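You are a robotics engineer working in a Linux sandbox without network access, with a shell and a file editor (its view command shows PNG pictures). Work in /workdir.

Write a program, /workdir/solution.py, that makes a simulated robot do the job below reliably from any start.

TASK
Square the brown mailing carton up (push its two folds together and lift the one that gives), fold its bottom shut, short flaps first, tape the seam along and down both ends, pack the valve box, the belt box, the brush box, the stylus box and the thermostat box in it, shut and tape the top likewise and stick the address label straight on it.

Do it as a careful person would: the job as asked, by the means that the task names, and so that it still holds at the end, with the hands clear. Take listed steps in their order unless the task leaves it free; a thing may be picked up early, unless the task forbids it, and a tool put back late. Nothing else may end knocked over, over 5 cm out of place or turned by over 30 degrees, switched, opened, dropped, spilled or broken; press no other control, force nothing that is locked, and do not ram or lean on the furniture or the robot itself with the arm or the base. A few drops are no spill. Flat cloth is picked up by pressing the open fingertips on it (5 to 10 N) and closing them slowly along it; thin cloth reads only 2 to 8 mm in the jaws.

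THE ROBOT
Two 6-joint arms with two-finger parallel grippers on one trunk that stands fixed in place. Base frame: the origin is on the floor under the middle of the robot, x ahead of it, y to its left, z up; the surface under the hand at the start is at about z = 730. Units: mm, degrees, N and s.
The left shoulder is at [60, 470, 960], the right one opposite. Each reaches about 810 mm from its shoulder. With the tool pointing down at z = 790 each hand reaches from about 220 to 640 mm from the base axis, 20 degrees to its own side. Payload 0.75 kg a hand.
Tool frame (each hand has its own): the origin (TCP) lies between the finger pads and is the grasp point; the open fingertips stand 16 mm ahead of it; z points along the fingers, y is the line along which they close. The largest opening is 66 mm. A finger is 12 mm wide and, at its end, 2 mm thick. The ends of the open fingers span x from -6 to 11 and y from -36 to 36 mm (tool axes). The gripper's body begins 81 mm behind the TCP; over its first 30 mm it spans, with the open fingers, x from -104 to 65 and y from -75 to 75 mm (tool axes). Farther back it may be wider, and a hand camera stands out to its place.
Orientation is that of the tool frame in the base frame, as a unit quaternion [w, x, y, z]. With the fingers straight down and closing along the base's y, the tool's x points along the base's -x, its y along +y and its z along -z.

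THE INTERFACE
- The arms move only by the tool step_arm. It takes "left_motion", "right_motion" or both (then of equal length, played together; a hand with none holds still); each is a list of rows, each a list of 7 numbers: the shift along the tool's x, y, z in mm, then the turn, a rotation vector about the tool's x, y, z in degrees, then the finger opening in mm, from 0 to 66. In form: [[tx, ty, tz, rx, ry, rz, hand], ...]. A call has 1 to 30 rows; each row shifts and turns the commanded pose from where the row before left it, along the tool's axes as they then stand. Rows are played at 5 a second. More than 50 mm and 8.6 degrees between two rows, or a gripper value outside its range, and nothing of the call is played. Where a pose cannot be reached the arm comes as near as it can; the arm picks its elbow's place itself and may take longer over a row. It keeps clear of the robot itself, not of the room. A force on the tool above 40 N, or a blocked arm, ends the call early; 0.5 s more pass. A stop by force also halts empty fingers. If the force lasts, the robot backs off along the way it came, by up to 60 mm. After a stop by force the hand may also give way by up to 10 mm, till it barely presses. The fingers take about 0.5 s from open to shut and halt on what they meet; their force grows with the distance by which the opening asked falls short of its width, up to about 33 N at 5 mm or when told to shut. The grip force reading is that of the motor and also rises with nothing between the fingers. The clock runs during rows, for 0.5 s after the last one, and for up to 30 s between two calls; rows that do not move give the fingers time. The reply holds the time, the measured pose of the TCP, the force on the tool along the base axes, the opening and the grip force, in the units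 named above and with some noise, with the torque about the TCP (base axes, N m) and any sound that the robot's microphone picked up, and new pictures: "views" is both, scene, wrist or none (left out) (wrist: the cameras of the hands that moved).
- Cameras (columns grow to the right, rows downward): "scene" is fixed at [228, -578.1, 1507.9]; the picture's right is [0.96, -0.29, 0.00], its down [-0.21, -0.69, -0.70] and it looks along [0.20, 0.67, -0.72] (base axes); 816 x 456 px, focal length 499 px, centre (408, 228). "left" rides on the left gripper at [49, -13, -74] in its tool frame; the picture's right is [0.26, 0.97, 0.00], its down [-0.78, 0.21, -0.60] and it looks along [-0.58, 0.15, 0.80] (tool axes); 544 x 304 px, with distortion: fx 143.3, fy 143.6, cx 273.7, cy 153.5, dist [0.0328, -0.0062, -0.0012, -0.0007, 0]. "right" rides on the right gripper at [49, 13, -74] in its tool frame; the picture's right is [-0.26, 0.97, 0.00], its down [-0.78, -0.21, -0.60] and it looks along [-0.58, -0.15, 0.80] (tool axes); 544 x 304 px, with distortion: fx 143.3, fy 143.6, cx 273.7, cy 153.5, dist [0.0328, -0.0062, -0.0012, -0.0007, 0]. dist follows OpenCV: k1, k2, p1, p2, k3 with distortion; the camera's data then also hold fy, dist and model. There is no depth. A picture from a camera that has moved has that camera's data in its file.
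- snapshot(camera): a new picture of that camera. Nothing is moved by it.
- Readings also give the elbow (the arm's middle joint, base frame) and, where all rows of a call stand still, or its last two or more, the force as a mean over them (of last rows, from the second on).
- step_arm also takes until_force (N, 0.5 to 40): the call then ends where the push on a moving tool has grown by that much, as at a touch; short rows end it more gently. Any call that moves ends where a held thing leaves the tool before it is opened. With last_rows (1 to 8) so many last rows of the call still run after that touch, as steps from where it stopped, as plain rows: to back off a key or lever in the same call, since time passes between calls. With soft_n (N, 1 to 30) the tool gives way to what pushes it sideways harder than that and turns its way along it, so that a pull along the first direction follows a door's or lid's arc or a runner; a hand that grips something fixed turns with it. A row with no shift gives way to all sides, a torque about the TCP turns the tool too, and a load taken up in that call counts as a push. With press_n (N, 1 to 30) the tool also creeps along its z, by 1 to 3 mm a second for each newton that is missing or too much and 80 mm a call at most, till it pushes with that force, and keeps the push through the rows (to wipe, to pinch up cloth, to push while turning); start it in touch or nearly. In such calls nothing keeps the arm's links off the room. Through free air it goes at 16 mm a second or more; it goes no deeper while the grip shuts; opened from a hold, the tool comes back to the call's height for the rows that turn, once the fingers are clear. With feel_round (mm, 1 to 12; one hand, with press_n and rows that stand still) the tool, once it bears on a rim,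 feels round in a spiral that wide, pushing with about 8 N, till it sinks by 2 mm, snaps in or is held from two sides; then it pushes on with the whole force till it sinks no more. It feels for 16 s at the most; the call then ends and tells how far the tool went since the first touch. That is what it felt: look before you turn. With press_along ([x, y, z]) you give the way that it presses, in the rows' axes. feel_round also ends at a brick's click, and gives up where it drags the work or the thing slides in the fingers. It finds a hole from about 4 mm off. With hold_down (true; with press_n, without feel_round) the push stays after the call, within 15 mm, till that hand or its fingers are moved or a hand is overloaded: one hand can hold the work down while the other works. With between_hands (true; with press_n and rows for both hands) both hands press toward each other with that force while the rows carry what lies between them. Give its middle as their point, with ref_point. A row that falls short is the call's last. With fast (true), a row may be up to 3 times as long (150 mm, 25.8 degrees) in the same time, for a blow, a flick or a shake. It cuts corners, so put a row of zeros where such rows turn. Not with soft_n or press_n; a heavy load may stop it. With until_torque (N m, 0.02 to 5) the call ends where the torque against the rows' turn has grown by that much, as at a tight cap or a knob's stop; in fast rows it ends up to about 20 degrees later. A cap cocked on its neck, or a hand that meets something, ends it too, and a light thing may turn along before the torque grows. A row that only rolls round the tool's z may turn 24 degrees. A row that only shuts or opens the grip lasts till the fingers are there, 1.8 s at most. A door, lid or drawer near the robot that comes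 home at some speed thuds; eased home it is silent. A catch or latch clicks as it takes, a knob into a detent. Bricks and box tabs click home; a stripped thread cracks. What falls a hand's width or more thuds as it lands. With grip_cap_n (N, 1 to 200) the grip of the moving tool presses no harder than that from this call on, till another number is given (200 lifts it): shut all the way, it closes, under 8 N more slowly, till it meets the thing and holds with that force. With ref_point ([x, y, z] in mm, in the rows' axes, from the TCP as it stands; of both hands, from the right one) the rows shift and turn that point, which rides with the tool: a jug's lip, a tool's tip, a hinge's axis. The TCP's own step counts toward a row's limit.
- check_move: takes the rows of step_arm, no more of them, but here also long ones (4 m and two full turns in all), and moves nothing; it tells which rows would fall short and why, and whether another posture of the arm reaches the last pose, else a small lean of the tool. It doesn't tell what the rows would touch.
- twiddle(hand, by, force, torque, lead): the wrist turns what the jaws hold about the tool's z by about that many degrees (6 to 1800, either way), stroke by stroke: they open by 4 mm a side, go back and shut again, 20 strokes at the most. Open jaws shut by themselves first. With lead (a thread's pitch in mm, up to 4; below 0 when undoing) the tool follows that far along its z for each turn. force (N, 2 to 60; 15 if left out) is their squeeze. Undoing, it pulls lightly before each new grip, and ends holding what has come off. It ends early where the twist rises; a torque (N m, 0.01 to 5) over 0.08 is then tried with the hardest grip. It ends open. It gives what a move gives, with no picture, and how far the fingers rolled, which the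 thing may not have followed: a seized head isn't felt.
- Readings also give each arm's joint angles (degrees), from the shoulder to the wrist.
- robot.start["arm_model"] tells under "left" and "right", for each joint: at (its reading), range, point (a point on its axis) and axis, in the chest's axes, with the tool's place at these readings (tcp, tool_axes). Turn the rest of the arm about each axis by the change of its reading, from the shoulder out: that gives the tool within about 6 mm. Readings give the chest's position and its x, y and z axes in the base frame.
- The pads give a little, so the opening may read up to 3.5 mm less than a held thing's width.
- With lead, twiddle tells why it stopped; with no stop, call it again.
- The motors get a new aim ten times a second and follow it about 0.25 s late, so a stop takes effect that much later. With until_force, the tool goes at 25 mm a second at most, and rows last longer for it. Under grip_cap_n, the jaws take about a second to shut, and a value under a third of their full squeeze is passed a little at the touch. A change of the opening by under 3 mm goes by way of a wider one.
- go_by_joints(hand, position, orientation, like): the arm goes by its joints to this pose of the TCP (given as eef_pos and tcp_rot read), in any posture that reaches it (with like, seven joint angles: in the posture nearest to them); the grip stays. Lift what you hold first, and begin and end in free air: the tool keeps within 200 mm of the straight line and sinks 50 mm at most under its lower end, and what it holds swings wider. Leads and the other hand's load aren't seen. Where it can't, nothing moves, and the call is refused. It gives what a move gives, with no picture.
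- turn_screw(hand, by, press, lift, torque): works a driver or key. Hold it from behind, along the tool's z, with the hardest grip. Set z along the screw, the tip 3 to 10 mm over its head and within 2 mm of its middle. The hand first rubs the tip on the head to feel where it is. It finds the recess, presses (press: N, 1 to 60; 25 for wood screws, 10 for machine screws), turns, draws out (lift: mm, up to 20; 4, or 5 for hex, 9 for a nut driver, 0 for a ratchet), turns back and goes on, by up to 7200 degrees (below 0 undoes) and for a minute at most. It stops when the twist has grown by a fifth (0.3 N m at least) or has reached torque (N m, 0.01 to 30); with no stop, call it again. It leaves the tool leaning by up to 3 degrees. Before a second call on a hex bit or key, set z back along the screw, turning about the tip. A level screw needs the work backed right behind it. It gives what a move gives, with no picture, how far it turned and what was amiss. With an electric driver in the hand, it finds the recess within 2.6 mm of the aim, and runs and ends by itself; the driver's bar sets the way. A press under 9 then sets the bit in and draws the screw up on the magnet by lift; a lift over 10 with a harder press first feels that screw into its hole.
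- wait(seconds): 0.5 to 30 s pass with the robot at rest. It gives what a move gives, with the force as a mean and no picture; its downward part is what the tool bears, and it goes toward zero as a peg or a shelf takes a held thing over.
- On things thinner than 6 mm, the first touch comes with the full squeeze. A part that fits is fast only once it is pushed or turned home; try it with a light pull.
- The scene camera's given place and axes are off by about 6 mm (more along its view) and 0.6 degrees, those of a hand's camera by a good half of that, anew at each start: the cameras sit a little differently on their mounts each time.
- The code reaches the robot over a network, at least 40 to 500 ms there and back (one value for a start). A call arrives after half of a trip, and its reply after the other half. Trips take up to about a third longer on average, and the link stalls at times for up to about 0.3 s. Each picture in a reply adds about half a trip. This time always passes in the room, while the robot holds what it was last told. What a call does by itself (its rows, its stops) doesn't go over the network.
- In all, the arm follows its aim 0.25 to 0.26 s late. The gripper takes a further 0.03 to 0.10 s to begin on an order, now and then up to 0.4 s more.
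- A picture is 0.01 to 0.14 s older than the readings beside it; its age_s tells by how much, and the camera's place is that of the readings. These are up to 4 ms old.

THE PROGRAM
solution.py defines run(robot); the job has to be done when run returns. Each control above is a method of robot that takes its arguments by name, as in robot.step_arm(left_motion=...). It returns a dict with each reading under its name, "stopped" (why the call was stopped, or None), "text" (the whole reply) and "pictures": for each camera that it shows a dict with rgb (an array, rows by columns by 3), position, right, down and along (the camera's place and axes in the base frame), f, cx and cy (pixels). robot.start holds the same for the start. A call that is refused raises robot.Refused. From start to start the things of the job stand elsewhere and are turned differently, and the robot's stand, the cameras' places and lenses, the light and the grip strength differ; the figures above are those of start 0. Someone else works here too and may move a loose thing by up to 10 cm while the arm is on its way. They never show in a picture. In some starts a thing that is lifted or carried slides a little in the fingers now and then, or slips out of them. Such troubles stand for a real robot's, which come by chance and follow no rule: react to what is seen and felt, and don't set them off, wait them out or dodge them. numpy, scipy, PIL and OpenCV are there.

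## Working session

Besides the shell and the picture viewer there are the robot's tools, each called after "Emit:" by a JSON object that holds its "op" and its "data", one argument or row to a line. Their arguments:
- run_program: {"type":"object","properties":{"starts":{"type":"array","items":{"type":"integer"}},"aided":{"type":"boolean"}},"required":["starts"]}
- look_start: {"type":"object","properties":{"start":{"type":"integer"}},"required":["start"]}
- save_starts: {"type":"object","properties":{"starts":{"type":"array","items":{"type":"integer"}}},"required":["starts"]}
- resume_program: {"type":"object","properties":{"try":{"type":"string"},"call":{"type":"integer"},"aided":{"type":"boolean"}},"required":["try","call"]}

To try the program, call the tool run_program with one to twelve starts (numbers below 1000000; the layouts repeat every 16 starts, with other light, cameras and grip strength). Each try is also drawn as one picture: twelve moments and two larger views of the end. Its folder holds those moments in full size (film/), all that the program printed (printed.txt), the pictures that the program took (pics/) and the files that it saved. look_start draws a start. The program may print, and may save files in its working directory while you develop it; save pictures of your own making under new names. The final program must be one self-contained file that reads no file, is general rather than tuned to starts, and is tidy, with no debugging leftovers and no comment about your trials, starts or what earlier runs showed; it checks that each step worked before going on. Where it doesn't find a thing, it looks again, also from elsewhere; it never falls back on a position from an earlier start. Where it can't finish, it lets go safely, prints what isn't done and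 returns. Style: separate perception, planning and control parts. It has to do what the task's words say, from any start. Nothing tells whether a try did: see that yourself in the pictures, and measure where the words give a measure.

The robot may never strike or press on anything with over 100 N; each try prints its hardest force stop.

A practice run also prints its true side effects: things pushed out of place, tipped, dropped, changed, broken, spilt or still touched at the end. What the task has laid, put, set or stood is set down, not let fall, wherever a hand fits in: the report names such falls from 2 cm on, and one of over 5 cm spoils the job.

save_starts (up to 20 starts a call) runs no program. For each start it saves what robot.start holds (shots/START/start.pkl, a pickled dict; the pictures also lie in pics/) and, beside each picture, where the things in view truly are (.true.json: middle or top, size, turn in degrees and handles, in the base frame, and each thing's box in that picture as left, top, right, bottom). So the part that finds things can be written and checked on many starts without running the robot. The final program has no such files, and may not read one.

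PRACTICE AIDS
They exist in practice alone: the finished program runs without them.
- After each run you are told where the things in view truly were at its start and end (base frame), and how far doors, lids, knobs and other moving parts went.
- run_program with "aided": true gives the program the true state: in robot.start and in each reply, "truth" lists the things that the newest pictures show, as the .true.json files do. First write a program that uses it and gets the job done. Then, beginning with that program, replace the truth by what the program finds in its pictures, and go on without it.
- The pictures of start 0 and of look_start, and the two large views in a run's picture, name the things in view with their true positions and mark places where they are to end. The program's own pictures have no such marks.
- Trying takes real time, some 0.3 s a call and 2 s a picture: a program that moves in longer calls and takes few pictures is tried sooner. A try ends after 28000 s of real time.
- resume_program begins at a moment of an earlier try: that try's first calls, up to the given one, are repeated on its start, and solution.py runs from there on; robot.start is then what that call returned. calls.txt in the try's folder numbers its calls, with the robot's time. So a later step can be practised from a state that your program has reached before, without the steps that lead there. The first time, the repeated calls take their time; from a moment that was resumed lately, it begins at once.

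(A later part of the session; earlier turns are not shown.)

```bash
cd /workdir; cat src/c1_vision.py src/c2_eyes.py
```

```text
# ======================================================================================
# Perception, part 1: solid models of the things are fitted to their outlines in the pictures
# ======================================================================================

TABLE_Z = 730.0
TABLE_CHROMA = vec(-0.275, -0.09)
# Colours in the plane of (log red / green, log blue / green): hue, its leeway, least and greatest saturation.
PAINTS = {'table': (-162, 32, 0.13, 0.45), 'card': (-62, 30, 0.14, 0.52), 'red': (-5, 24, 0.4, 9), 'blue': (135, 30, 0.3, 9),
          'green': (-150, 28, 0.4, 9), 'yellow': (-85, 11, 0.4, 9), 'orange': (-58, 15, 0.55, 9)}
FINGER = np.array([(x, y, z) for z, xs, ys in ((17, (-6, 11), (0, 3)), (-30, (-12, 18), (0, 18)), (-45, (-12, 26), (0, 25)),
                                               (-78, (-20, 26), (0, 22))) for x in xs for y in ys], float)
RIG_SPREAD = {'left': [4] * 6 + [0.35] * 3 + [3] * 3, 'right': [4] * 6 + [0.35] * 3 + [3] * 3, 'scene': [0.6] * 3 + [7] * 3}


def sample(image, pixels):
    """The image's values at an array of pixel places; zero outside it."""
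    flat = pixels.reshape(-1, 2).astype(np.float32)
    padded = np.resize(flat, (-(-len(flat) // 1024), 1024, 2))
    values = cv2.remap(image, padded, None, cv2.INTER_LINEAR)
    return values.reshape(-1, *image.shape[2:])[:len(flat)].reshape(*pixels.shape[:-1], *image.shape[2:])


class View:
    """One picture and its camera. A `rig` corrects the joint readings and the camera's mount."""

    def __init__(self, camera, picture, reply):
        self.camera, self.cast, self.table = camera, np.zeros(2), None
        self.rgb = cv2.GaussianBlur(picture['rgb'].astype(np.float32), (0, 0), 0.7)
        self.focal, self.centre = vec(picture['f'], picture.get('fy', picture['f'])), vec(picture['cx'], picture['cy'])
        self.lens = picture.get('dist', np.zeros(5))
        self.mount = vec(*picture['position']), np.array([picture['right'], picture['down'], picture['along']]).T
        if camera in SIDE:
            self.q, self.opening = read_joints(reply, camera), reply[camera + '_grip_width']
            tcp, R = forward(camera, self.q)
            self.mount = (self.mount[0] - tcp) @ R, R.T @ self.mount[1]
        self.adjust(np.zeros(12))

    def adjust(self, rig):
        """Sets the camera's pose, and masks the hand's own fingers."""
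        self.pose, self.maps, self.clear = self.pose_with(rig), {}, np.ones(self.rgb.shape[:2], np.float32)
        if self.camera in SIDE:
            tcp, tool = forward(self.camera, self.q + rig[:6])
            for side in (1, -1):
                finger = tcp + ((FINGER + self.opening / 2 * Y) * (1, side, 1)) @ tool.T
                cv2.fillConvexPoly(self.clear, cv2.convexHull(self.project(finger).astype(np.int32)), 0)
            self.clear = cv2.erode(self.clear, np.ones((9, 9), np.uint8))

    def pose_with(self, rig):
        p, R = self.mount[0] + rig[-3:], rot(rig[-6:-3]) @ self.mount[1]
        if self.camera in SIDE:
            tcp, tool = forward(self.camera, self.q + rig[:6])
            return tcp + tool @ p, tool @ R
        return p, R

    def project(self, points, pose=None):
        p, R = pose or self.pose
        local = (points - p) @ R
        flat = local[..., :2] / np.maximum(local[..., 2:], 1e-3)
        x, y = np.moveaxis(np.clip(flat, -3, 3), -1, 0)
        k1, k2, p1, p2 = self.lens[:4]
        r2 = np.minimum(x * x + y * y, 6)
        scale = 1 + k1 * r2 + k2 * r2 * r2 + 2 * p1 * y + 2 * p2 * x
        return np.stack([x * scale + p2 * r2, y * scale + p1 * r2], -1) * self.focal + self.centre

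    def over_table(self, points):
        """Whether the green table lies behind these points; the wooden floor has the carton's own colour."""
        if self.table is None:
            return np.ones(len(points), bool)
        eye = self.pose[0]
        u, v, _ = self.table.local(eye + (points - eye) * (eye[2] - TABLE_Z) / np.maximum(eye[2] - points[:, 2:], 1)).T
        return (u > 8) & (u < 440) & (v < -8) & (v > -1160)

    def rays(self, pixels):
        """The directions in which these pixels look."""
        flat = bent = (pixels - self.centre) / self.focal
        for _ in range(4):
            r2 = np.minimum((flat ** 2).sum(-1, keepdims=True), 6)
            flat = bent / (1 + self.lens[0] * r2 + self.lens[1] * r2 * r2)
        return np.insert(flat, 2, 1, axis=-1) @ self.pose[1].T

    def chroma(self):
        level = np.log(self.rgb + 6)
        return level[..., [0, 2]] - level[..., [1]] - self.cast

    def paint(self, names):
        """A map that is 1 where the picture has one of these colours, -1 where it has another and 0 where it can't tell."""
        if names not in self.maps:
            a, b = np.moveaxis(self.chroma(), 2, 0)
            depth, margins = np.hypot(a, b), []
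            for name in names.split():
                if name == 'white':
                    margins.append(np.minimum(0.14 - depth, (self.rgb[..., 1] - 95) / 400))
                else:
                    hue, leeway, least, most = PAINTS[name]
                    aside = depth * np.radians(leeway - np.abs(wrap(bearing((a, b)) - hue)))
                    margins.append(np.minimum.reduce([depth - least, most - depth, aside]))
            self.maps[names] = (np.clip(np.max(margins, 0) / 0.05, -1, 1) * self.clear).astype(np.float32)
        return self.maps[names]


def colour_cast(views):
    """By how much one camera's pictures show the green table off its own colour."""
    chroma, centre = np.concatenate([view.chroma()[::3, ::3].reshape(-1, 2) for view in views]), TABLE_CHROMA
    for radius in (0.15, 0.1, 0.07, 0.07):
        centre = np.median(chroma[np.linalg.norm(chroma - centre, axis=1) < radius], axis=0)
    return centre - TABLE_CHROMA


def block(us, vs, zs):
    return np.array([(u, v, z) for u in us for v in vs for z in zs], float)


def wedge(vs, *ends):
    """A plate whose height changes along u; each end is (u, lower z, upper z)."""
    return np.vstack([block([u], vs, zs) for u, *zs in ends])


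def drum(u, v, radius, zs):
    return np.array([vec(u, v, z) + radius * heading(angle) for angle in range(0, 360, 15) for z in zs])


class Shape:
    """A thing as convex solids of one colour."""

    def __init__(self, paint, solids, step=8.0):
        self.paint, self.step = paint, step
        self.solids = [ConvexHull(s) for s in solids]
        self.low, self.high = np.vstack(solids).min(0), np.vstack(solids).max(0)

    def hides(self, eye, points):
        """Whether the rays from the eye through these points meet the thing."""
        met = np.zeros(len(points), bool)
        for hull in self.solids:
            slope, height = (points - eye) @ hull.equations[:, :3].T, hull.equations @ np.append(eye, 1)
            reach = -height / np.where(np.abs(slope) < 1e-9, 1e-9, slope)
            met |= np.where(slope < 0, reach, 0).max(1) < np.where(slope >= 0, reach, np.inf).min(1)
        return met

    def outline(self, eye, step):
        """Points on the outline as seen from the eye, with the outward direction and the edge's own."""
        rows = []
        for hull in self.solids:
            facing = hull.equations @ np.append(eye, 1) > 0
            for face, corner in zip(*np.nonzero(facing[:, None] & ~facing[hull.neighbors])):
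                a, b = hull.points[np.delete(hull.simplices[face], corner)]
                out = unit(cross(b - a, a - eye))
                out *= np.sign(out @ (a - hull.points.mean(0)))
                count = round(np.linalg.norm(b - a) / step)
                rows += [(a + (b - a) * (i + 0.5) / count, out, unit(b - a)) for i in range(count)]
        rows = np.array(rows).reshape(-1, 3, 3)
        return rows[~self.hides(eye, rows[:, 0] + 0.3 * rows[:, 1]) & ~self.hides(eye, rows[:, 0] + 4 * rows[:, 1])]


def search(views, shape, guess, reach, turn, step):
    """The place, on a grid about the guess, at which the shape's outline has its colour inside and not outside."""
    span = np.arange(-np.ceil(reach / step), np.ceil(reach / step) + 1) * step
    shifts = np.stack(np.meshgrid(span, span, [0.0]), -1).reshape(-1, 1, 3)
    radius = max(np.linalg.norm(hull.points[:, :2], axis=1).max() for hull in shape.solids)
    best = (-np.inf, guess)
    for yaw in guess.yaw + np.linspace(-turn, turn, 2 * int(np.ceil(np.radians(turn) * radius / step / 1.5)) + 1):
        place, score = Place(guess.origin, yaw), np.zeros(len(shifts))
        for view in views:
            rows = shape.outline(place.local(view.pose[0]), max(2.5 * step, shape.step)) @ place.R.T
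            if len(rows):
                inside, outside = (sample(view.paint(shape.paint), view.project(place.origin + rows[:, 0] + way * rows[:, 1] + shifts))
                                   for way in (-step, step))
                score += (np.minimum(inside, -outside) + 0.25 * (inside - outside)).sum(1)
        best = max(best, (score.max(), Place(place.origin + shifts[score.argmax(), 0], yaw)), key=lambda b: b[0])
    return best[1]


def edges(view, shape, place, window):
    """For the outline's points in view: the point, the pixel of the edge found near it, the normal, and whether one was."""
    rows = shape.outline(place.local(view.pose[0]), shape.step)
    points, out, along = np.moveaxis(rows @ place.R.T, 1, 0)
    pixels = view.project(place.origin + points)
    seen = sample(view.clear, pixels) > 0.99
    if not seen.any():
        return np.zeros((0, 3)), np.zeros((0, 2)), np.zeros((0, 2)), seen[seen]
    points, out, along, pixels = place.origin + points[seen], out[seen], along[seen], pixels[seen]
    normals = (view.project(points + along) - pixels) @ np.array([[0, 1], [-1, 0]])
    normals /= np.linalg.norm(normals, axis=1, keepdims=True) + 1e-9
    normals *= np.sign(((view.project(points + out) - pixels) * normals).sum(1, keepdims=True))
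    steps = np.arange(-window - 3, window + 3.1, 0.5)
    line = pixels[:, None] + steps[:, None] * normals[:, None]
    colour, paint = sample(view.rgb, line), sample(view.paint(shape.paint), line)
    slope = np.linalg.norm(colour[:, 2:] - colour[:, :-2], axis=2)[:, 4:-4]
    fits = np.minimum(paint[:, :-10], -paint[:, 10:])
    peak = (slope[:, 1:-1] >= slope[:, :-2]) & (slope[:, 1:-1] > slope[:, 2:])
    merit = peak * np.sqrt(slope[:, 1:-1]) * fits[:, 1:-1] / (1 + (steps[6:-6] / window) ** 2)
    row, k = np.arange(len(pixels)), merit.argmax(1) + 1
    before, top, after = slope[row, k - 1], slope[row, k], slope[row, k + 1]
    offset = steps[5:-5][k] + np.clip(0.25 * (before - after) / (before - 2 * top + after - 1e-6), -0.5, 0.5)
    return rows[seen, 0], pixels + offset[:, None] * normals, normals, (merit.max(1) > 0) & (fits[row, k] > 0.2)


def fit(views, things, windows, rigs=None):
    """Moves the places in `things`, a dict of shape: place, onto the pictures' edges; and the cameras' rigs too if given."""
    shapes, cameras = list(things), list(rigs or ())
    ends = np.cumsum([3 * len(shapes)] + [len(rigs[camera]) for camera in cameras])
    spread = np.concatenate([[60, 60, 20] * len(shapes)] + [RIG_SPREAD[camera] for camera in cameras])
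    for window in windows:
        normal, pull = np.diag(spread ** -2.0), np.zeros(len(spread))
        pull[ends[0]:] = -np.concatenate([[]] + [rigs[camera] for camera in cameras]) / spread[ends[0]:] ** 2
        for view in views:
            nudged = [view.pose_with(rigs[view.camera] + 0.01 * e) for e in np.eye(len(rigs[view.camera]))] if rigs else []
            for k, shape in enumerate(shapes):
                place = things[shape]
                local, pixels, normals, found = edges(view, shape, place, window)
                if not found.any():
                    continue
                arms, pixels, normals = local[found] @ place.R.T, pixels[found], normals[found]

                def miss(shift=0.0, pose=None):
                    return ((view.project(place.origin + arms + shift, pose) - pixels) * normals).sum(1)

                now, slopes = miss(), np.zeros((len(arms), len(spread)))
                for j, shift in enumerate((X, Y, np.radians(np.cross(Z, arms)))):
                    slopes[:, 3 * k + j] = (miss(0.01 * shift) - now) / 0.01
                for j, pose in enumerate(nudged):
                    slopes[:, ends[cameras.index(view.camera)] + j] = (miss(pose=pose) - now) / 0.01
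                weight = 0.2 / (1 + (4 * now / max(window, 3)) ** 2)
                normal += slopes.T @ (weight[:, None] * slopes)
                pull -= slopes.T @ (weight * now)
        step = np.linalg.solve(normal, pull)
        for k, shape in enumerate(shapes):
            things[shape] = Place(things[shape].origin + (*step[3 * k:3 * k + 2], 0), things[shape].yaw + step[3 * k + 2])
        for camera, start, end in zip(cameras, ends, ends[1:]):
            rigs[camera] += step[start:end]
        for view in views if rigs else ():
            view.pose = view.pose_with(rigs[view.camera])
    return np.sqrt(np.diag(np.linalg.inv(normal)))


def agreement(views, shape, place, window=2):
    """The share of the outline in view that lies on an edge of the right colour, and how many points do."""
    hits = total = 0
    for view in views:
        local, _, _, found = edges(view, shape, place, window)
        hits += found.sum()
        total += (found | view.over_table(place.origin + local @ place.R.T)).sum()
    return hits / max(total, 1), hits


def moulded(views, paint, make, place, form, spreads):
    """Fits a jointed thing's silhouette to the area that has its colour. `make(**form)` gives its solids, and `spreads` says
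    how far each of the form's angles may be from the expected one. Gives the place and the form that fit best."""
    evidence = []
    for view in views:
        colour = view.paint(paint)[::2, ::2]
        pixels = 2 * np.indices(colour.shape)[::-1].reshape(2, -1).T
        telling = view.over_table(view.pose[0] + 100 * view.rays(pixels)).reshape(colour.shape)
        evidence.append(np.where(telling, colour, np.minimum(colour, 0)))

    def unpack(x):
        return Place(place.origin + (*x[:2], 0), place.yaw + x[2]), {**form, **{k: form[k] + d for k, d in zip(spreads, x[3:])}}

    def score(x):
        at, angles = unpack(x)
        solids = [at.origin + (solid[:, None] + solid).reshape(-1, 3) / 2 @ at.R.T for solid in make(**angles)]
        total = -12 * np.abs(x[3:] / list(spreads.values())).sum()
        for view, colour in zip(views, evidence):
            mask = np.zeros(colour.shape, np.uint8)
            for solid in solids:
                cv2.fillConvexPoly(mask, cv2.convexHull((8 * view.project(solid)).astype(np.int32)), 1, shift=4)
            total += colour[cv2.erode(mask, np.ones((2, 2), np.uint8)) > 0].sum()
        return total

    x = np.zeros(3 + len(spreads))
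    best, axes = score(x), np.diag([12, 12, 6, *(spread / 3 for spread in spreads.values())])
    for scale, leaps in (1, (1, -1, 2, -2, 3, -3)), (0.5, (1, -1)), (0.5, (1, -1, 3, -3, 5, -5)), (0.25, (1, -1)), (0.12, (1, -1)):
        for axis in [*axes, axes[2] + 6 * np.eye(len(x))[3], *axes[:4]]:
            tried = [x + scale * leap * axis for leap in leaps]
            best, x = max([(best, x)] + [(score(t), t) for t in tried], key=lambda option: option[0])
    return unpack(x)
# ======================================================================================
# Perception, part 2: the things of the job. Their frames lie on the table unless told otherwise
# ======================================================================================

BOXES = {'valve': (104, 38, 38), 'belt': (84, 55, 24), 'brush': (66, 42, 28), 'stylus': (50, 36, 22), 'thermostat': (46, 46, 32)}
BOX_PAINTS = {'valve': 'red', 'belt': 'blue', 'brush': 'green', 'stylus': 'yellow', 'thermostat': 'orange'}
BOX_SHAPES = {name: Shape(BOX_PAINTS[name] + ' white', [block((-0.5, 0.5), (-0.5, 0.5), (0, 1)) * size], step=5)
              for name, size in BOXES.items()}

TABLE = Shape('table', [block((0, 700), (-1170, 0), (-0.2, 0))], step=16)
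BOARD = Shape('card', [block((-100, 100), (-150, 150), (0, 9))])
LABEL = Shape('white', [block((-57, 57), (-38, 38), (0, 0.3))], step=6)
GUN = Shape('red orange', [drum(38, 11, 52, (4, 54)), block((-155, -25), (-28.5, -6.5), (14, 44))], step=6)
FLAT = Shape('card', [wedge((-50, 50), (-189.5, 0, 7), (190.5, 7, 12.5)), block((-186, 27), (-131, 131), (0, 3)),
                      wedge((-128, 128), (-187, 4.5, 7.5), (-33, 9.5, 12.5)), block((-27, 187), (-131.5, 131.5), (9.5, 12.5)),
                      wedge((-128, 128), (33, 1, 4), (187, 6, 9))])

# The erected carton: u runs along its length from its left end to its right one. The rims are the long flaps' hinges.
HEAD_RIM, FOOT_RIM = 182.0, 103.0
CARTON_PAINT = 'card orange'
SPREADS = {'skew': 20, 'near': 90, 'far': 90}


def lying(skew):
    """The opened carton on its front wall, with the end walls leaning to the right by this angle."""
    c, s = cos_sin(skew)
    return [np.vstack([block((shift - 112, shift + 112), (-130, 130), [z]) for shift, z in ((-80 * s, 0), (80 * s, 3 + 163 * c))])]


def standing(rim, skew, left, right, near, far):
    """The carton on its top flaps or on its bottom. The upper flaps are at 0 degrees when upright and at 90 when shut."""
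    c, s = cos_sin(skew)
    along, across = 113 * X, 83 * vec(s, c, 0)
    solids = [np.array([a * along + b * across + z * Z for a in (-1, 1) for b in (-1, 1) for z in (0, rim)])]
    for angle, middle, hinge in (left, -along, across), (right, along, across), (near, -across, along), (far, across, along):
        inward = unit(cross(Z, hinge)) * -np.sign(cross(Z, hinge) @ middle)
        c, s = cos_sin(angle)
        solids.append(np.array([middle + rim * Z + a * hinge + b * (c * Z + s * inward) + t * (c * inward - s * Z)
                                for a in (-0.97, 0.97) for b in (0, 79) for t in (0, 3)]))
    return solids


def carton_solids(**form):
    return standing(**form) if 'rim' in form else lying(**form)


def carton_shape(form):
    """The carton's shape for its form: no entry when flat, only the skew when opened, and all angles when it stands."""
    return Shape(CARTON_PAINT, carton_solids(**form)) if form else FLAT


class Eyes:
    """Takes pictures, calibrates the arms and cameras on them, and finds things in them."""

    def __init__(self, body):
        self.body, self.table = body, None
        self.rigs = {camera: np.zeros(len(spread)) for camera, spread in RIG_SPREAD.items()}
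        self.casts = {camera: np.zeros(2) for camera in RIG_SPREAD}

    def shoot(self, *cameras):
        views = [View(camera, self.body.robot.snapshot(camera=camera)['pictures'][camera], self.body.reply) for camera in cameras]
        return self.correct(views)

    def correct(self, views):
        for view in views:
            view.cast, view.table = self.casts[view.camera], self.table
            view.adjust(self.rigs[view.camera])
        return views

    @staticmethod
    def match(views, shape, guess, reach=110, turn=35):
        """The best place for the shape near the guess, the share of its outline that fits there, and how many points do."""
        size = max(np.linalg.norm(hull.points[:, :2], axis=1).max() for hull in shape.solids)
        step, results = np.clip(size / 7, 7, 15), []
        for widely in False, True:
            start = search(views, shape, guess, reach, turn, step) if widely else guess
            things = {shape: search(views, shape, start, step, min(turn, np.degrees(3 * step / size)), step / 3)}
            fit(views, things, (6, 4, 3, 2))
            results.append((things[shape], *agreement(views, shape, things[shape])))
            if results[-1][1] > 0.75 and results[-1][2] > 25:
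                break
        return max(results, key=lambda result: result[1] * result[2])

    def find(self, views, shape, guess, reach=110, turn=35, share=0.5):
        place, fitting, count = self.match(views, shape, guess, reach, turn)
        return place if fitting >= share and count >= 14 else None

    def carton(self, views, form, guess, reach, turn):
        """The carton's place and angles, given those to be expected, and how well they fit; None if the pictures don't show it so."""
        place = self.match(views, carton_shape(form), guess, reach, turn)[0]
        if form:
            place, form = moulded(views, CARTON_PAINT, carton_solids, place, form, {k: SPREADS[k] for k in SPREADS if k in form})
        shape = carton_shape(form)
        things = {shape: place}
        fit(views, things, (3, 2))
        fitting, count = agreement(views, shape, things[shape])
        return (things[shape], form, fitting) if fitting >= 0.55 and count >= 40 else None

    def likeliest(self, views, options, reach, turn):
        """Of several (place, form) that the carton may have, the best fitting: its place and angles as seen, and the form."""
        found = []
        for guess, form in options:
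            seen = self.carton(views, form, guess, reach, turn)
            if seen:
                found.append((seen[2] + 0.08 * (form is options[0][1]), seen[:2], form))
                if seen[2] > 0.72:
                    break
        return max(found, key=lambda f: f[0])[1:] if found else None

    def confirm(self, views, shape, place):
        """The place refined on these pictures, or None if they show that the thing is not about there."""
        seen, fitting, count = self.match(views, shape, place, 12, 6)
        return seen if fitting >= 0.3 and seen.gap(place, shape.high[0]) < 14 else None

    @staticmethod
    def taped(views, rim):
        """The least share, of the seam and of 35 mm down each end, that is seen to have the tape's deeper colour."""
        path = np.array([s for s in range(-148, 149, 4) if abs(abs(s) - 113.5) > 7], float)
        on_top = np.abs(path) < 113.5
        points = rim.origin + np.stack([path.clip(-113.5, 113.5), 0 * path, np.minimum(115 - np.abs(path), 1.5)], 1) @ rim.R.T
        normals = np.where(on_top[:, None], Z, np.sign(path)[:, None] * rim.R[:, 0])
        seen, taped = np.zeros((2, len(path)), bool)
        for view in views:
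            pixels, sight = view.project(points + np.multiply.outer([-50, 0, 50], rim.R[:, 1])[:, None]), view.pose[0] - points
            clear = (sample(view.clear, pixels[1]) > 0.99) & ((sight * normals).sum(1) > 0.2 * np.linalg.norm(sight, axis=1))
            near, middle, far = np.linalg.norm(sample(view.chroma().astype(np.float32), pixels), axis=2)
            seen |= clear
            taped |= clear & (middle > np.maximum(near, far) + 0.1)
        return min(taped[part].sum() / max(seen[part].sum(), 3) for part in (on_top, path < -113.5, path > 113.5))

    def calibrate(self, views):
        """Works out the joint offsets and camera mounts together with the places of all things. None if one is missing."""
        self.casts = {camera: colour_cast([view for view in views if view.camera == camera]) for camera in self.rigs}
        self.correct(views)
        left, right = ([view for view in views if view.camera == hand] for hand in SIDE)
        things = {FLAT: search(views, FLAT, Place((400, -40, TABLE_Z), -92), 160, 45, 22),
                  TABLE: search(views, TABLE, Place((240, 567, TABLE_Z), 0), 130, 0, 20)}
        fit(views, things, (20, 16, 12, 8, 6, 4), self.rigs)
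        self.correct(views)
        table = things[TABLE]
        things[LABEL] = self.find(right, LABEL, table.shifted(340, -840, 75), 130, 45, 0.4)
        things[GUN] = self.find(right, GUN, table.shifted(220, -990, 0), 140, 60, 0.4)
        for shape in BOX_SHAPES.values():
            things[shape] = self.find(left, shape, table.shifted(210, -200, 9), 190, 90, 0.4)
        if None in things.values():
            return None
        middle = np.mean([things[shape].point(0, 0, -9) for shape in BOX_SHAPES.values()], axis=0)
        things[BOARD] = self.match(views, BOARD, Place(middle, things[BOX_SHAPES['valve']].yaw + 90), 25, 10)[0]
        fit(views, things, (5, 3, 2, 2), self.rigs)
        self.table = things[TABLE]
        self.correct(views)
        return things if min(agreement(side, FLAT, things[FLAT])[0] for side in (left, right)) > 0.5 else None
```

```bash
cd /workdir; cat dev/exp.py dev/full.py; cat dev/calls.py dev/pics.py dev/rel.py dev/jl.py dev/tp.py dev/sub.py; du -sh runs; df -h /workdir | tail -1
```

```text
"""Development harness: loads the parts in src/ and adds logging, checkpoints and truth printing."""
import glob, pickle, copy, os, traceback
for _f in sorted(glob.glob('/workdir/src/*.py')): exec(compile(open(_f).read(),_f,'exec'))
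np.set_printoptions(precision=1, suppress=True, linewidth=200)
V=vec
CAL={0:{'left':V(1.1,.3,-.8,-2.6,1.9,-.2, 0,-.2,0,-.1,-1.1,2.2),'right':V(.4,.7,-.7,-.6,.4,-1.1, 0,.4,0,.7,.6,-1.4)},
     3:{'left':V(2.2,-.2,-.2,-5.1,1.2,-1.5, .2,.2,0,-3.5,2.3,1.2),'right':V(-1,.1,-.2,2.8,1.5,-.2, .2,0,0,-.6,.2,-2.4)}}
class Tap:
    """Counts and logs the calls."""
    def __init__(s,robot,n=0): s.robot=robot; s.n=n; s.start=robot.start; s.Refused=robot.Refused; s.log=[dict(robot.start,n=n)]; s.truth={}; s.see(robot.start)
    def see(s,r):
        s.now=r.get('truth',[])
        for t in s.now: s.truth[t['name']]=t
    def __getattr__(s,k):
        f=getattr(s.robot,k)
        def g(**kw):
            r=f(**kw); s.n+=1; s.log.append(dict(r,n=s.n,call=k,kw=kw)); s.see(r); return r
        return g
class Dev(Body):
    def __init__(s,robot,cal=None,state=None):
        Body.__init__(s,Tap(robot))
        if state:
            d=pickle.load(open(glob.glob(f'/workdir/runs/{state[0]}*/ck_{state[1]}.pkl')[0],'rb'))
            s.arms,s.robot.n,s.reply,s.mem=d['arms'],d['n'],d['reply'],d['mem']
        else:
            s.mem={}
            for h in SIDE:
                if cal is not None: s.arms[h].offset=CAL[cal][h][:6]
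                s.anchor(h)
    def ck(s,name):
        pickle.dump(dict(arms=s.arms,n=s.robot.n,reply={k:v for k,v in s.reply.items() if k!='pictures'},mem=s.mem),open(f'ck_{name}.pkl','wb')); print('checkpoint',name,'call',s.robot.n)
    def pic(s,c,name=''):
        r=s.robot.snapshot(camera=c); cv2.imwrite(f'v{s.robot.n:03d}_{c}{name}.png',r['pictures'][c]['rgb'][...,::-1]); return r
    def show(s,*hands,tag=''):
        o=[]
        for h in hands:
            a=s.aim(h); w=s.where(h,a.at); o+=[h[0],'p',w.p,'dp',w.p-a.p,'dR',rotvec(w.R@a.R.T).round(),'F',s.force(h).round(),'w',s.width(h)]
        print(s.robot.n,tag,*o)
    def thing(s,name):
        for k,t in s.robot.truth.items():
            if k.endswith(name): return t
    def angles(s):
        d={t['name'][21:].replace(' flap','').replace(' bottom','B').replace(' top','T').replace(' wall','W'):round(t['now'],1) for t in s.robot.now if 'now' in t}
        c=[t for t in s.robot.now if t['name'].endswith('carton')]
        print('    ',' '.join(f'{k}={d[k]:g}' for k in sorted(d,key=lambda k:k[::-1])))
def experiment(cal=None,state=None):
    def deco(f):
        def run(robot):
            b=Dev(robot,cal,state)
            try: f(b)
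            except Trouble as e: print('TROUBLE',e); print(''.join(traceback.format_tb(e.__traceback__)[1:2])); b.pic('scene')
            finally: pickle.dump(b.robot.log,open('log.pkl','wb'))
        return run
    return deco
HAND=np.array([(x,y,z) for x in(-15,15) for y in(-75,0,75) for z in(-81,-111)]+[(x,y,z) for x in(-104,-60) for y in(-21,21) for z in(-92,-128)]+[(65,y,z) for y in(-25,25) for z in(-66,-111)]+[(x,y,z) for x,y in((40,0),(-40,0),(0,40),(0,-40)) for z in(-140,-200,-235)],float)
def boxdist(P,lo,hi):
    d=np.maximum(lo-P,P-hi); return np.where(d.max(1)>0,np.linalg.norm(np.maximum(d,0),axis=1),d.max(1)).min()
class Dry(Dev):
    """Kinematics only: prints the joint angles and clearances of each move."""
    feeder=V(559,-280,0); quiet=False
    def __init__(s,state=None):
        if state: d=pickle.load(open(glob.glob(f'/workdir/runs/{state[0]}*/ck_{state[1]}.pkl')[0],'rb')); s.arms,s.mem,s.reply=d['arms'],d['mem'],d['reply']
        else:
            s.arms={h:Arm(h) for h in SIDE}; s.mem={}
            for h,a in s.arms.items(): a.q=PARK[h]; a.aim=Way(*forward(h,a.q))
        s.robot=s; s.n=0; s.t=0; s.sounds=[]
    def play(s,steps,still=0,**o):
        n=max(map(len,steps.values())); s.t+=n/5+.7; pts={}
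        for h,a in s.arms.items():
            Q=[q for q,_ in steps.get(h,[(a.q,0)])]; Q+=Q[-1:]*(n-len(Q)); pts[h]=np.array([p+HAND@R.T for p,R in (forward(h,q) for q in Q)])
        gap=min(np.linalg.norm(l[:,None]-r[None],axis=2).min() for l,r in zip(pts['left'],pts['right']))
        fr=[f for f in traceback.extract_stack() if f.filename.endswith(('d_job.py','solution.py')) and f.name not in('both','enter','approach','park')][-1]
        for h,st in steps.items():
            a=s.arms[h]; Q=np.array([a.q]+[q for q,_ in st]); a.q,a.aim=st[-1]; P=pts[h].reshape(-1,3)
            c=dict(table=P[:,2].min()-730,slab=boxdist(P,V(-400,-700,0),V(170,700,833)),feeder=boxdist(P,s.feeder+V(-60,-62,0),s.feeder+V(85,62,805)),hands=gap)
            w=[f'{k}={v:.0f}' for k,v in c.items() if v<(20 if k!='hands' else 33)]
            if Q[:,2].min()<50: w+=[f'q3={Q[:,2].min():.0f}']
            if np.abs(Q[:,4]).min()<12 and traceback.extract_stack()[-2].name!='swing': w+=['q5~0']
            if np.abs(Q[:,[3,5]]).max()>165: w+=['limit']
            if np.abs(np.diff(Q,axis=0)).max()>14: w+=[f'step={np.abs(np.diff(Q,axis=0)).max():.0f}']
            if w or not s.quiet: print(fr.name[:12],fr.lineno,h[0],len(st),a.q.round(),*w)
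    def joints(s,h): return s.arms[h].q
    def wait(s,seconds): s.t+=seconds
    def pic(s,*a): pass
    def ck(s,*a): pass
    def show(s,*a,**k): pass
    def angles(s): pass
    def thing(s,n): pass
_experiment=experiment
def experiment(cal=None,state=None):
    def deco(f):
        if f.__module__=='__main__': f(Dry(state))
        return _experiment(cal,state)(f)
    return deco
def gunpose(b,C,G):
    t=b.thing('gun'); d=G.T@(V(*t['handles'][0])-V(*t['centre'])); c=G.T@(V(*t['centre'])-C)
    L=np.degrees(np.arctan2(-d[0],d[2]))-10.6; co,s=cos_sin(L)
    heard=[l for r in b.robot.log[getattr(b,'_h',0):] for l in r.get('text','').split('\n') if l.startswith('heard')]
    b._h=len(b.robot.log); print('     gun roller',V(c[0]+141*s-48*co,c[1]-1.5*d[1],c[2]-141*co-48*s),'lean',round(L,1),heard)
Dev.gunpose=gunpose; Dry.gunpose=lambda *a:None
def true_place(b,z,guess):
    if isinstance(b,Dry): return Place(V(*guess[:2],z),guess[2])
    b.pic('scene'); t=b.thing('carton'); c=V(*t['centre']); c+=heading(t['yaw']+90)*(81.5 if c[2]>830 else -81.5); print('   carton',c[:2],t['yaw'],end=''); b.angles()
    return Place(V(*c[:2],z),t['yaw'])
def job(b):
    j=Moves(b); j.__dict__.update(b.mem)
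    def mark(name): print('--',name); b.pic('scene',name); b.angles(); b.show('left','right')
    j.mark=mark; return j
def save(j,name):
    j.body.mem={k:v for k,v in j.__dict__.items() if k not in('body','eyes','mark')}; j.body.ck(name)
at=lambda p,z:Place(V(p[0],p[1],z),p[2])
Dry.quiet=True
Dry.snapshot=lambda *a,**k:None
"""Runs the job with logging, overlays and checkpoints."""
import sys; sys.path.insert(0,'/workdir/dev')
from data import *
import exp, io, time
SH={'FLAT':FLAT,'TABLE':TABLE,'BOARD':BOARD,'LABEL':LABEL,'GUN':GUN,**BOX_SHAPES}; SN={id(v):k for k,v in SH.items()}
fmt=lambda p:'none' if p is None else f'({p.origin[0]:.0f},{p.origin[1]:.0f},{p.yaw:.1f})'
class P(pickle.Pickler):
    def persistent_id(s,o): return SN.get(id(o)) or ('robot' if isinstance(o,Tap) else None)
class U(pickle.Unpickler):
    def persistent_load(s,k): return SH.get(k) or s.tap
    def find_class(s,m,n): return getattr(exp,n) if m=='exp' else super().find_class(m,n)
TAP=[None]
def angles():
    d={t['name'][21:].replace(' flap','').replace(' bottom','B').replace(' top','T').replace(' wall','W').replace('left','l').replace('right','r').replace('front','f').replace('back','b'):round(t['now']) for t in TAP[0].now if 'now' in t}
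    return ' '.join(f'{k}={d[k]}' for k in sorted(d,key=lambda k:k[::-1]))
def true_of(shape):
    T=TAP[0].truth; n=SN.get(id(shape))
    try:
        if n=='FLAT': return flat_truth(T)
        if n: t=T[{'LABEL':'address label','GUN':'red tape gun'}.get(n,n+' box')]; return Place(t['centre'],t['yaw'])
        t=T['brown mailing carton']; c=V(*t['centre'])
        if c[2]>750: c+=heading(t['yaw']+90)*(81.5 if c[2]>830 else -81.5)
        return Place(c,t['yaw'])
    except KeyError: return None
def true_carton(T):
    n='brown mailing carton'; g=lambda k:T.get(n+' '+k,{}).get('now',np.nan); t=T[n]; c=V(*t['centre']); lw=g('left wall')
    if c[2]<750: return Place(V(*(c+80*cos_sin(lw)[0]*heading(t['yaw']))[:2],730),t['yaw']),dict(skew=90-lw)
    head=c[2]>830; s=1 if head else -1; c=c+81.5*heading(t['yaw']+s*lw); k='bottom' if head else 'top'
    return Place(V(*c[:2],730),t['yaw']),dict(skew=s*(90-lw),left=g(f'left {k} flap'),right=g(f'right {k} flap'),near=g(f"{'front' if head else 'back'} {k} flap"),far=g(f"{'back' if head else 'front'} {k} flap"))
def overlay(views,things):
    ims=[cv2.resize(draw(v,things),(544,304),interpolation=cv2.INTER_AREA) for v in views]; cv2.imwrite(f'o{TAP[0].n:03d}.jpg',np.hstack(ims))
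_match=Eyes.match
def match(views,shape,guess,*a):
    r=_match(views,shape,guess,*a)
    if len(views)<6:
        if id(shape) in SN: print(f'  {TAP[0].n} see {SN[id(shape)]} {fmt(r[0])} {r[1]:.2f} {r[2]} guess {fmt(guess)} true {fmt(true_of(shape))}')
        overlay(views,{shape:r[0]})
    return r
Eyes.match=staticmethod(match)
_carton=Eyes.carton
def carton(s,views,form,guess,*a):
    r=_carton(s,views,form,guess,*a)
    if form:
        try: p,tf=true_carton(TAP[0].truth); t=f'true {fmt(p)} '+' '.join(f'{v:.0f}' for v in tf.values())
        except Exception: t=''
        if r: sh=carton_shape(r[1]); overlay(views,{sh:r[0]}); print(f'  {TAP[0].n} carton {fmt(r[0])}',*[round(r[1][k]) for k in SPREADS if k in form],'%.2f %d'%agreement(views,sh,r[0]),'guess',fmt(guess),t)
        else: print(f'  {TAP[0].n} carton NOT FOUND',t)
    return r
Eyes.carton=carton
_shoot=Eyes.shoot
def shoot(s,*c):
    vs=_shoot(s,*c)
    for v in vs: v.raw=v.rgb.astype(np.uint8)
    return vs
Eyes.shoot=shoot
PICS=set()
def mark(s,name):
    b=s.body; o=[]
    if name in PICS: r=b.robot.snapshot(camera='scene'); cv2.imwrite(f'v{b.robot.n:03d}_scene{name}.png',r['pictures']['scene']['rgb'][...,::-1]); o=[angles()]
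    if name=='gun':
        if s.body.arms['right'].q[3]==0: b.robot.snapshot(camera='right')
        return
    if len(name)<15:
        for h in SIDE: a=b.aim(h); w=b.where(h,a.at); o+=[h[0],'dp',(w.p-a.p).round(),'F',b.force(h).round(),b.width(h)]
    print(' ',b.robot.n,'--',name,*o)
Moves.mark=mark
_taped=Eyes.taped
def taped(views,rim):
    r=_taped(views,rim); print('   taped %.2f'%r); return r
Eyes.taped=staticmethod(taped)
class Stop(Exception): pass
def runner(state=None,until=None,pics=(),extra=None,hook=None,patience=99):
    def run(robot):
        tap=TAP[0]=Tap(robot); PICS.update(pics); out=sys.stdout; sys.stdout=open('dev.txt','w',buffering=1); first=0; seen=set(); count=[0]
        st=state(robot) if callable(state) else state
        if st:
            u=U(open(glob.glob(f'/workdir/runs/{st[0]}*/ck_{st[1]}.pkl')[0],'rb')); u.tap=tap; job,tap.n,first=u.load()
        else: job=Job(tap)
        def begin(m,k,name):
            if until is not None and k>=until: raise Stop()
            print(f'STEP {k} {name} call {tap.n} t={job.body.reply["clock"]:.0f}')
            r=job.body.reply; job.body.reply={k:v for k,v in r.items() if k!='pictures'}; job.views=[]
            P(open(f'ck_{k}.pkl' if k not in seen else f'ck_{k}_{tap.n}.pkl','wb')).dump((job,tap.n,k)); seen.add(k)
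            if hook: hook(job,k)
        Moves.begin=begin
        def let_go(m):
            e=sys.exc_info(); print('   at',[f'{f.name}:{f.lineno}' for f in traceback.extract_tb(e[2])[1:]],'call',tap.n); print('trouble',tap.n,str(e[1])[:90],file=out)
            tap.snapshot(camera='scene'); print('  ',angles()); count[0]+=1
            if count[0]>patience: raise Stop()
            return _let_go(m)
        Moves.let_go=let_go
        try:
            if extra: extra(job)
            else: print('UNDONE',len(job.run(first)),file=out)
            print('END',tap.n,job.body.reply['clock'])
        except Stop: print('STOPPED',tap.n)
        except Exception as e:
            print('FAILED',repr(e),[f'{f.name}:{f.lineno}' for f in traceback.extract_tb(e.__traceback__)[1:]]); print('FAILED',repr(e),file=out)
        finally: pickle.dump(tap.log,open('log.pkl','wb')); sys.stdout=out
    return run
_let_go=Moves.let_go
"""calls.py RUNGLOB from to [thing]: per-call truth"""
import sys; sys.path.insert(0,'/workdir/dev')
from full import *
L=pickle.load(open(glob.glob(f'/workdir/runs/{sys.argv[1]}/log.pkl')[0],'rb')); T={}
a,b=map(int,sys.argv[2:4]); extra=sys.argv[4:]
for r in L:
    now={t['name']:t for t in r.get('truth',[])}; T.update(now)
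    if a<=r['n']<=b and r.get('call') not in('snapshot','wait'):
        kw=r.get('kw',{}); o=[r['n'],''.join(k[0] for k in kw if k.endswith('motion'))+str(max([len(v) for k,v in kw.items() if k.endswith('motion')]+[0]))]
        try:
            p,f=true_carton({**T}); o+=[fmt(p)+('' if 'brown mailing carton' in now else '?'),'z%.0f'%T['brown mailing carton']['centre'][2],*[f'{v:.0f}' for v in f.values()]]
        except Exception as e: pass
        for h in SIDE:
            if h+'_motion' in kw: o+=[h[0],V(*r[h+'_eef_pos']).round().astype(int),V(*r[h+'_force']).round().astype(int),r[h+'_grip_width']]
        for e in extra:
            o+=[(t['centre'],t['yaw']) for n,t in now.items() if e in n]
        print(*o,r.get('heard',''),r.get('stopped') or '')
"""pics.py scale cols RUN:n[,n..] ... : raw pictures from logs; n may carry a crop x0,y0,x1,y1 after @"""
import sys,glob,pickle,cv2,numpy as np
s=float(sys.argv[1]); cols=int(sys.argv[2]); ims=[]
for a in sys.argv[3:]:
    a,*crop=a.split('@'); run,ns=a.split(':'); L={r['n']:r for r in pickle.load(open(glob.glob(f'/workdir/runs/{run}/log.pkl')[0],'rb'))}
    for n in map(int,ns.split(',')):
        for c,p in L[n].get('pictures',{}).items():
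            i=p['rgb'][...,::-1]
            if crop: x0,y0,x1,y1=map(int,crop[0].split(',')); i=i[y0:y1,x0:x1]
            i=cv2.resize(i,None,fx=s,fy=s,interpolation=cv2.INTER_CUBIC if s>1 else cv2.INTER_AREA); cv2.putText(i,f'{run[-7:]} {n} {c}',(2,12),0,.45,(0,255,255),1); ims.append(i)
h=max(i.shape[0] for i in ims); w=max(i.shape[1] for i in ims); ims=[np.pad(i,((0,h-i.shape[0]),(0,w-i.shape[1]),(0,0))) for i in ims]
while len(ims)%cols: ims.append(ims[0]*0)
cv2.imwrite('/workdir/viz/m.png',np.vstack([np.hstack(ims[i:i+cols]) for i in range(0,len(ims),cols)]))
"""rel.py RUN ck n..: measured hand poses in the true carton frame"""
import sys; sys.path.insert(0,'/workdir/dev')
from full import *
def load(run,ck):
    u=U(open(glob.glob(f'/workdir/runs/{run}/ck_{ck}.pkl')[0],'rb')); u.tap=None; return u.load()[0]
if __name__=='__main__':
  run,ck,*ns=sys.argv[1:]; job=load(run,ck); L=pickle.load(open(glob.glob(f'/workdir/runs/{run}/log.pkl')[0],'rb')); T={}
  for r in L:
    now={t['name']:t for t in r.get('truth',[])}; T.update(now)
    if str(r['n']) in ns and 'left_eef_pos' in r:
        p,f=true_carton(T); rim=p.shifted(0,0,182 if T['brown mailing carton']['centre'][2]>830 else 103)
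        print(r['n'],fmt(p),{k:round(v) for k,v in f.items()},'believed',fmt(job.carton))
        for h in SIDE:
            q=read_joints(r,h)+job.body.arms[h].offset; tcp,R=forward(h,q); Rl=rim.R.T@R
            print('  ',h,'tip',rim.local(tcp+R@FINGERTIP),'z',(Rl[:,2]*100).round(),'x',(Rl[:,0]*100).round(),'F',rim.R.T@V(*r[h+'_force']),'M',(rim.R.T@V(*r[h+'_moment'])*100).round(),'q',q.round())
"""jl.py RUN from to: measured joints vs commanded pose error"""
from rel import *
run,a,b=sys.argv[1],*map(int,sys.argv[2:4])
L=pickle.load(open(glob.glob(f'/workdir/runs/{run}/log.pkl')[0],'rb')); cmd={}
for r in L:
    kw=r.get('kw',{}); o=[]
    if r.get('call')=='go_by_joints':
        w,x,y,z=kw['orientation']; cmd[kw['hand']]=(V(*kw['position']),Rotation.from_quat([x,y,z,w]).as_matrix())
    for h in SIDE:
      if r.get('call')=='step_arm' and h+'_motion' in kw and h in cmd:
        p,R=cmd[h]
        for row in kw[h+'_motion']: p=p+R@row[:3]; R=R@rot(row[3:6])
        cmd[h]=p,R; pm,Rm=read_pose(r,h)
        o+=[h[0],len(kw[h+'_motion']),read_joints(r,h).round().astype(int),'err',(pm-p).round().astype(int),round(np.linalg.norm(rotvec(Rm.T@R)))]
        if r.get('stopped'): cmd[h]=pm,Rm
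    if o and a<=r['n']<=b: print(r['n'],*o,[l[:150] for l in r['text'].split('\n') if any(k in l for k in('short','near as','could','clear'))])
"""tp.py RUNPREFIX..: compact table of the tape passes"""
import sys,glob,re
for d in sorted(sum((glob.glob(f'/workdir/runs/{a}*') for a in sys.argv[1:]),[])):
    o=[]; g=''
    for l in open(d+'/dev.txt'):
        m=re.match(r'\s*(\d+) see GUN \((.*?),(.*?),(.*?)\).*true \((.*?),(.*?),(.*?)\)',l)
        if m: v=list(map(float,m.groups())); g=f'gun {v[1]-v[4]:.0f},{v[2]-v[5]:.0f},{v[3]-v[6]:.0f}'
        m=re.match(r'\s*(\d+) -- \((.*?)\) (\S+) (\S+) (\S+) \[.*?\] (\S+) (.*) \[',l)
        if m: o.append(f"{m[3]},{m[4]},{m[5]}:{float(m[6])-21.5:.1f}"+''.join(w[0] for w in m[7].split(', ') if w!='None').upper()); n=m[1]
        if o and ('taped' in l or 'Trouble' in l): print(d[-11:].replace('_start',' '),n,g,l.strip()[:20],'\n  ',*o); o=[]
def sub(p,*pairs):
    p='/workdir/src/'+p if '/' not in p else p; s=open(p).read()
    for a,b in pairs:
        assert s.count(a)==1,(p,a,s.count(a)); s=s.replace(a,b)
    open(p,'w').write(s)
1.7G	runs
/dev/vda        252G  3.2G   78G   4% /
```

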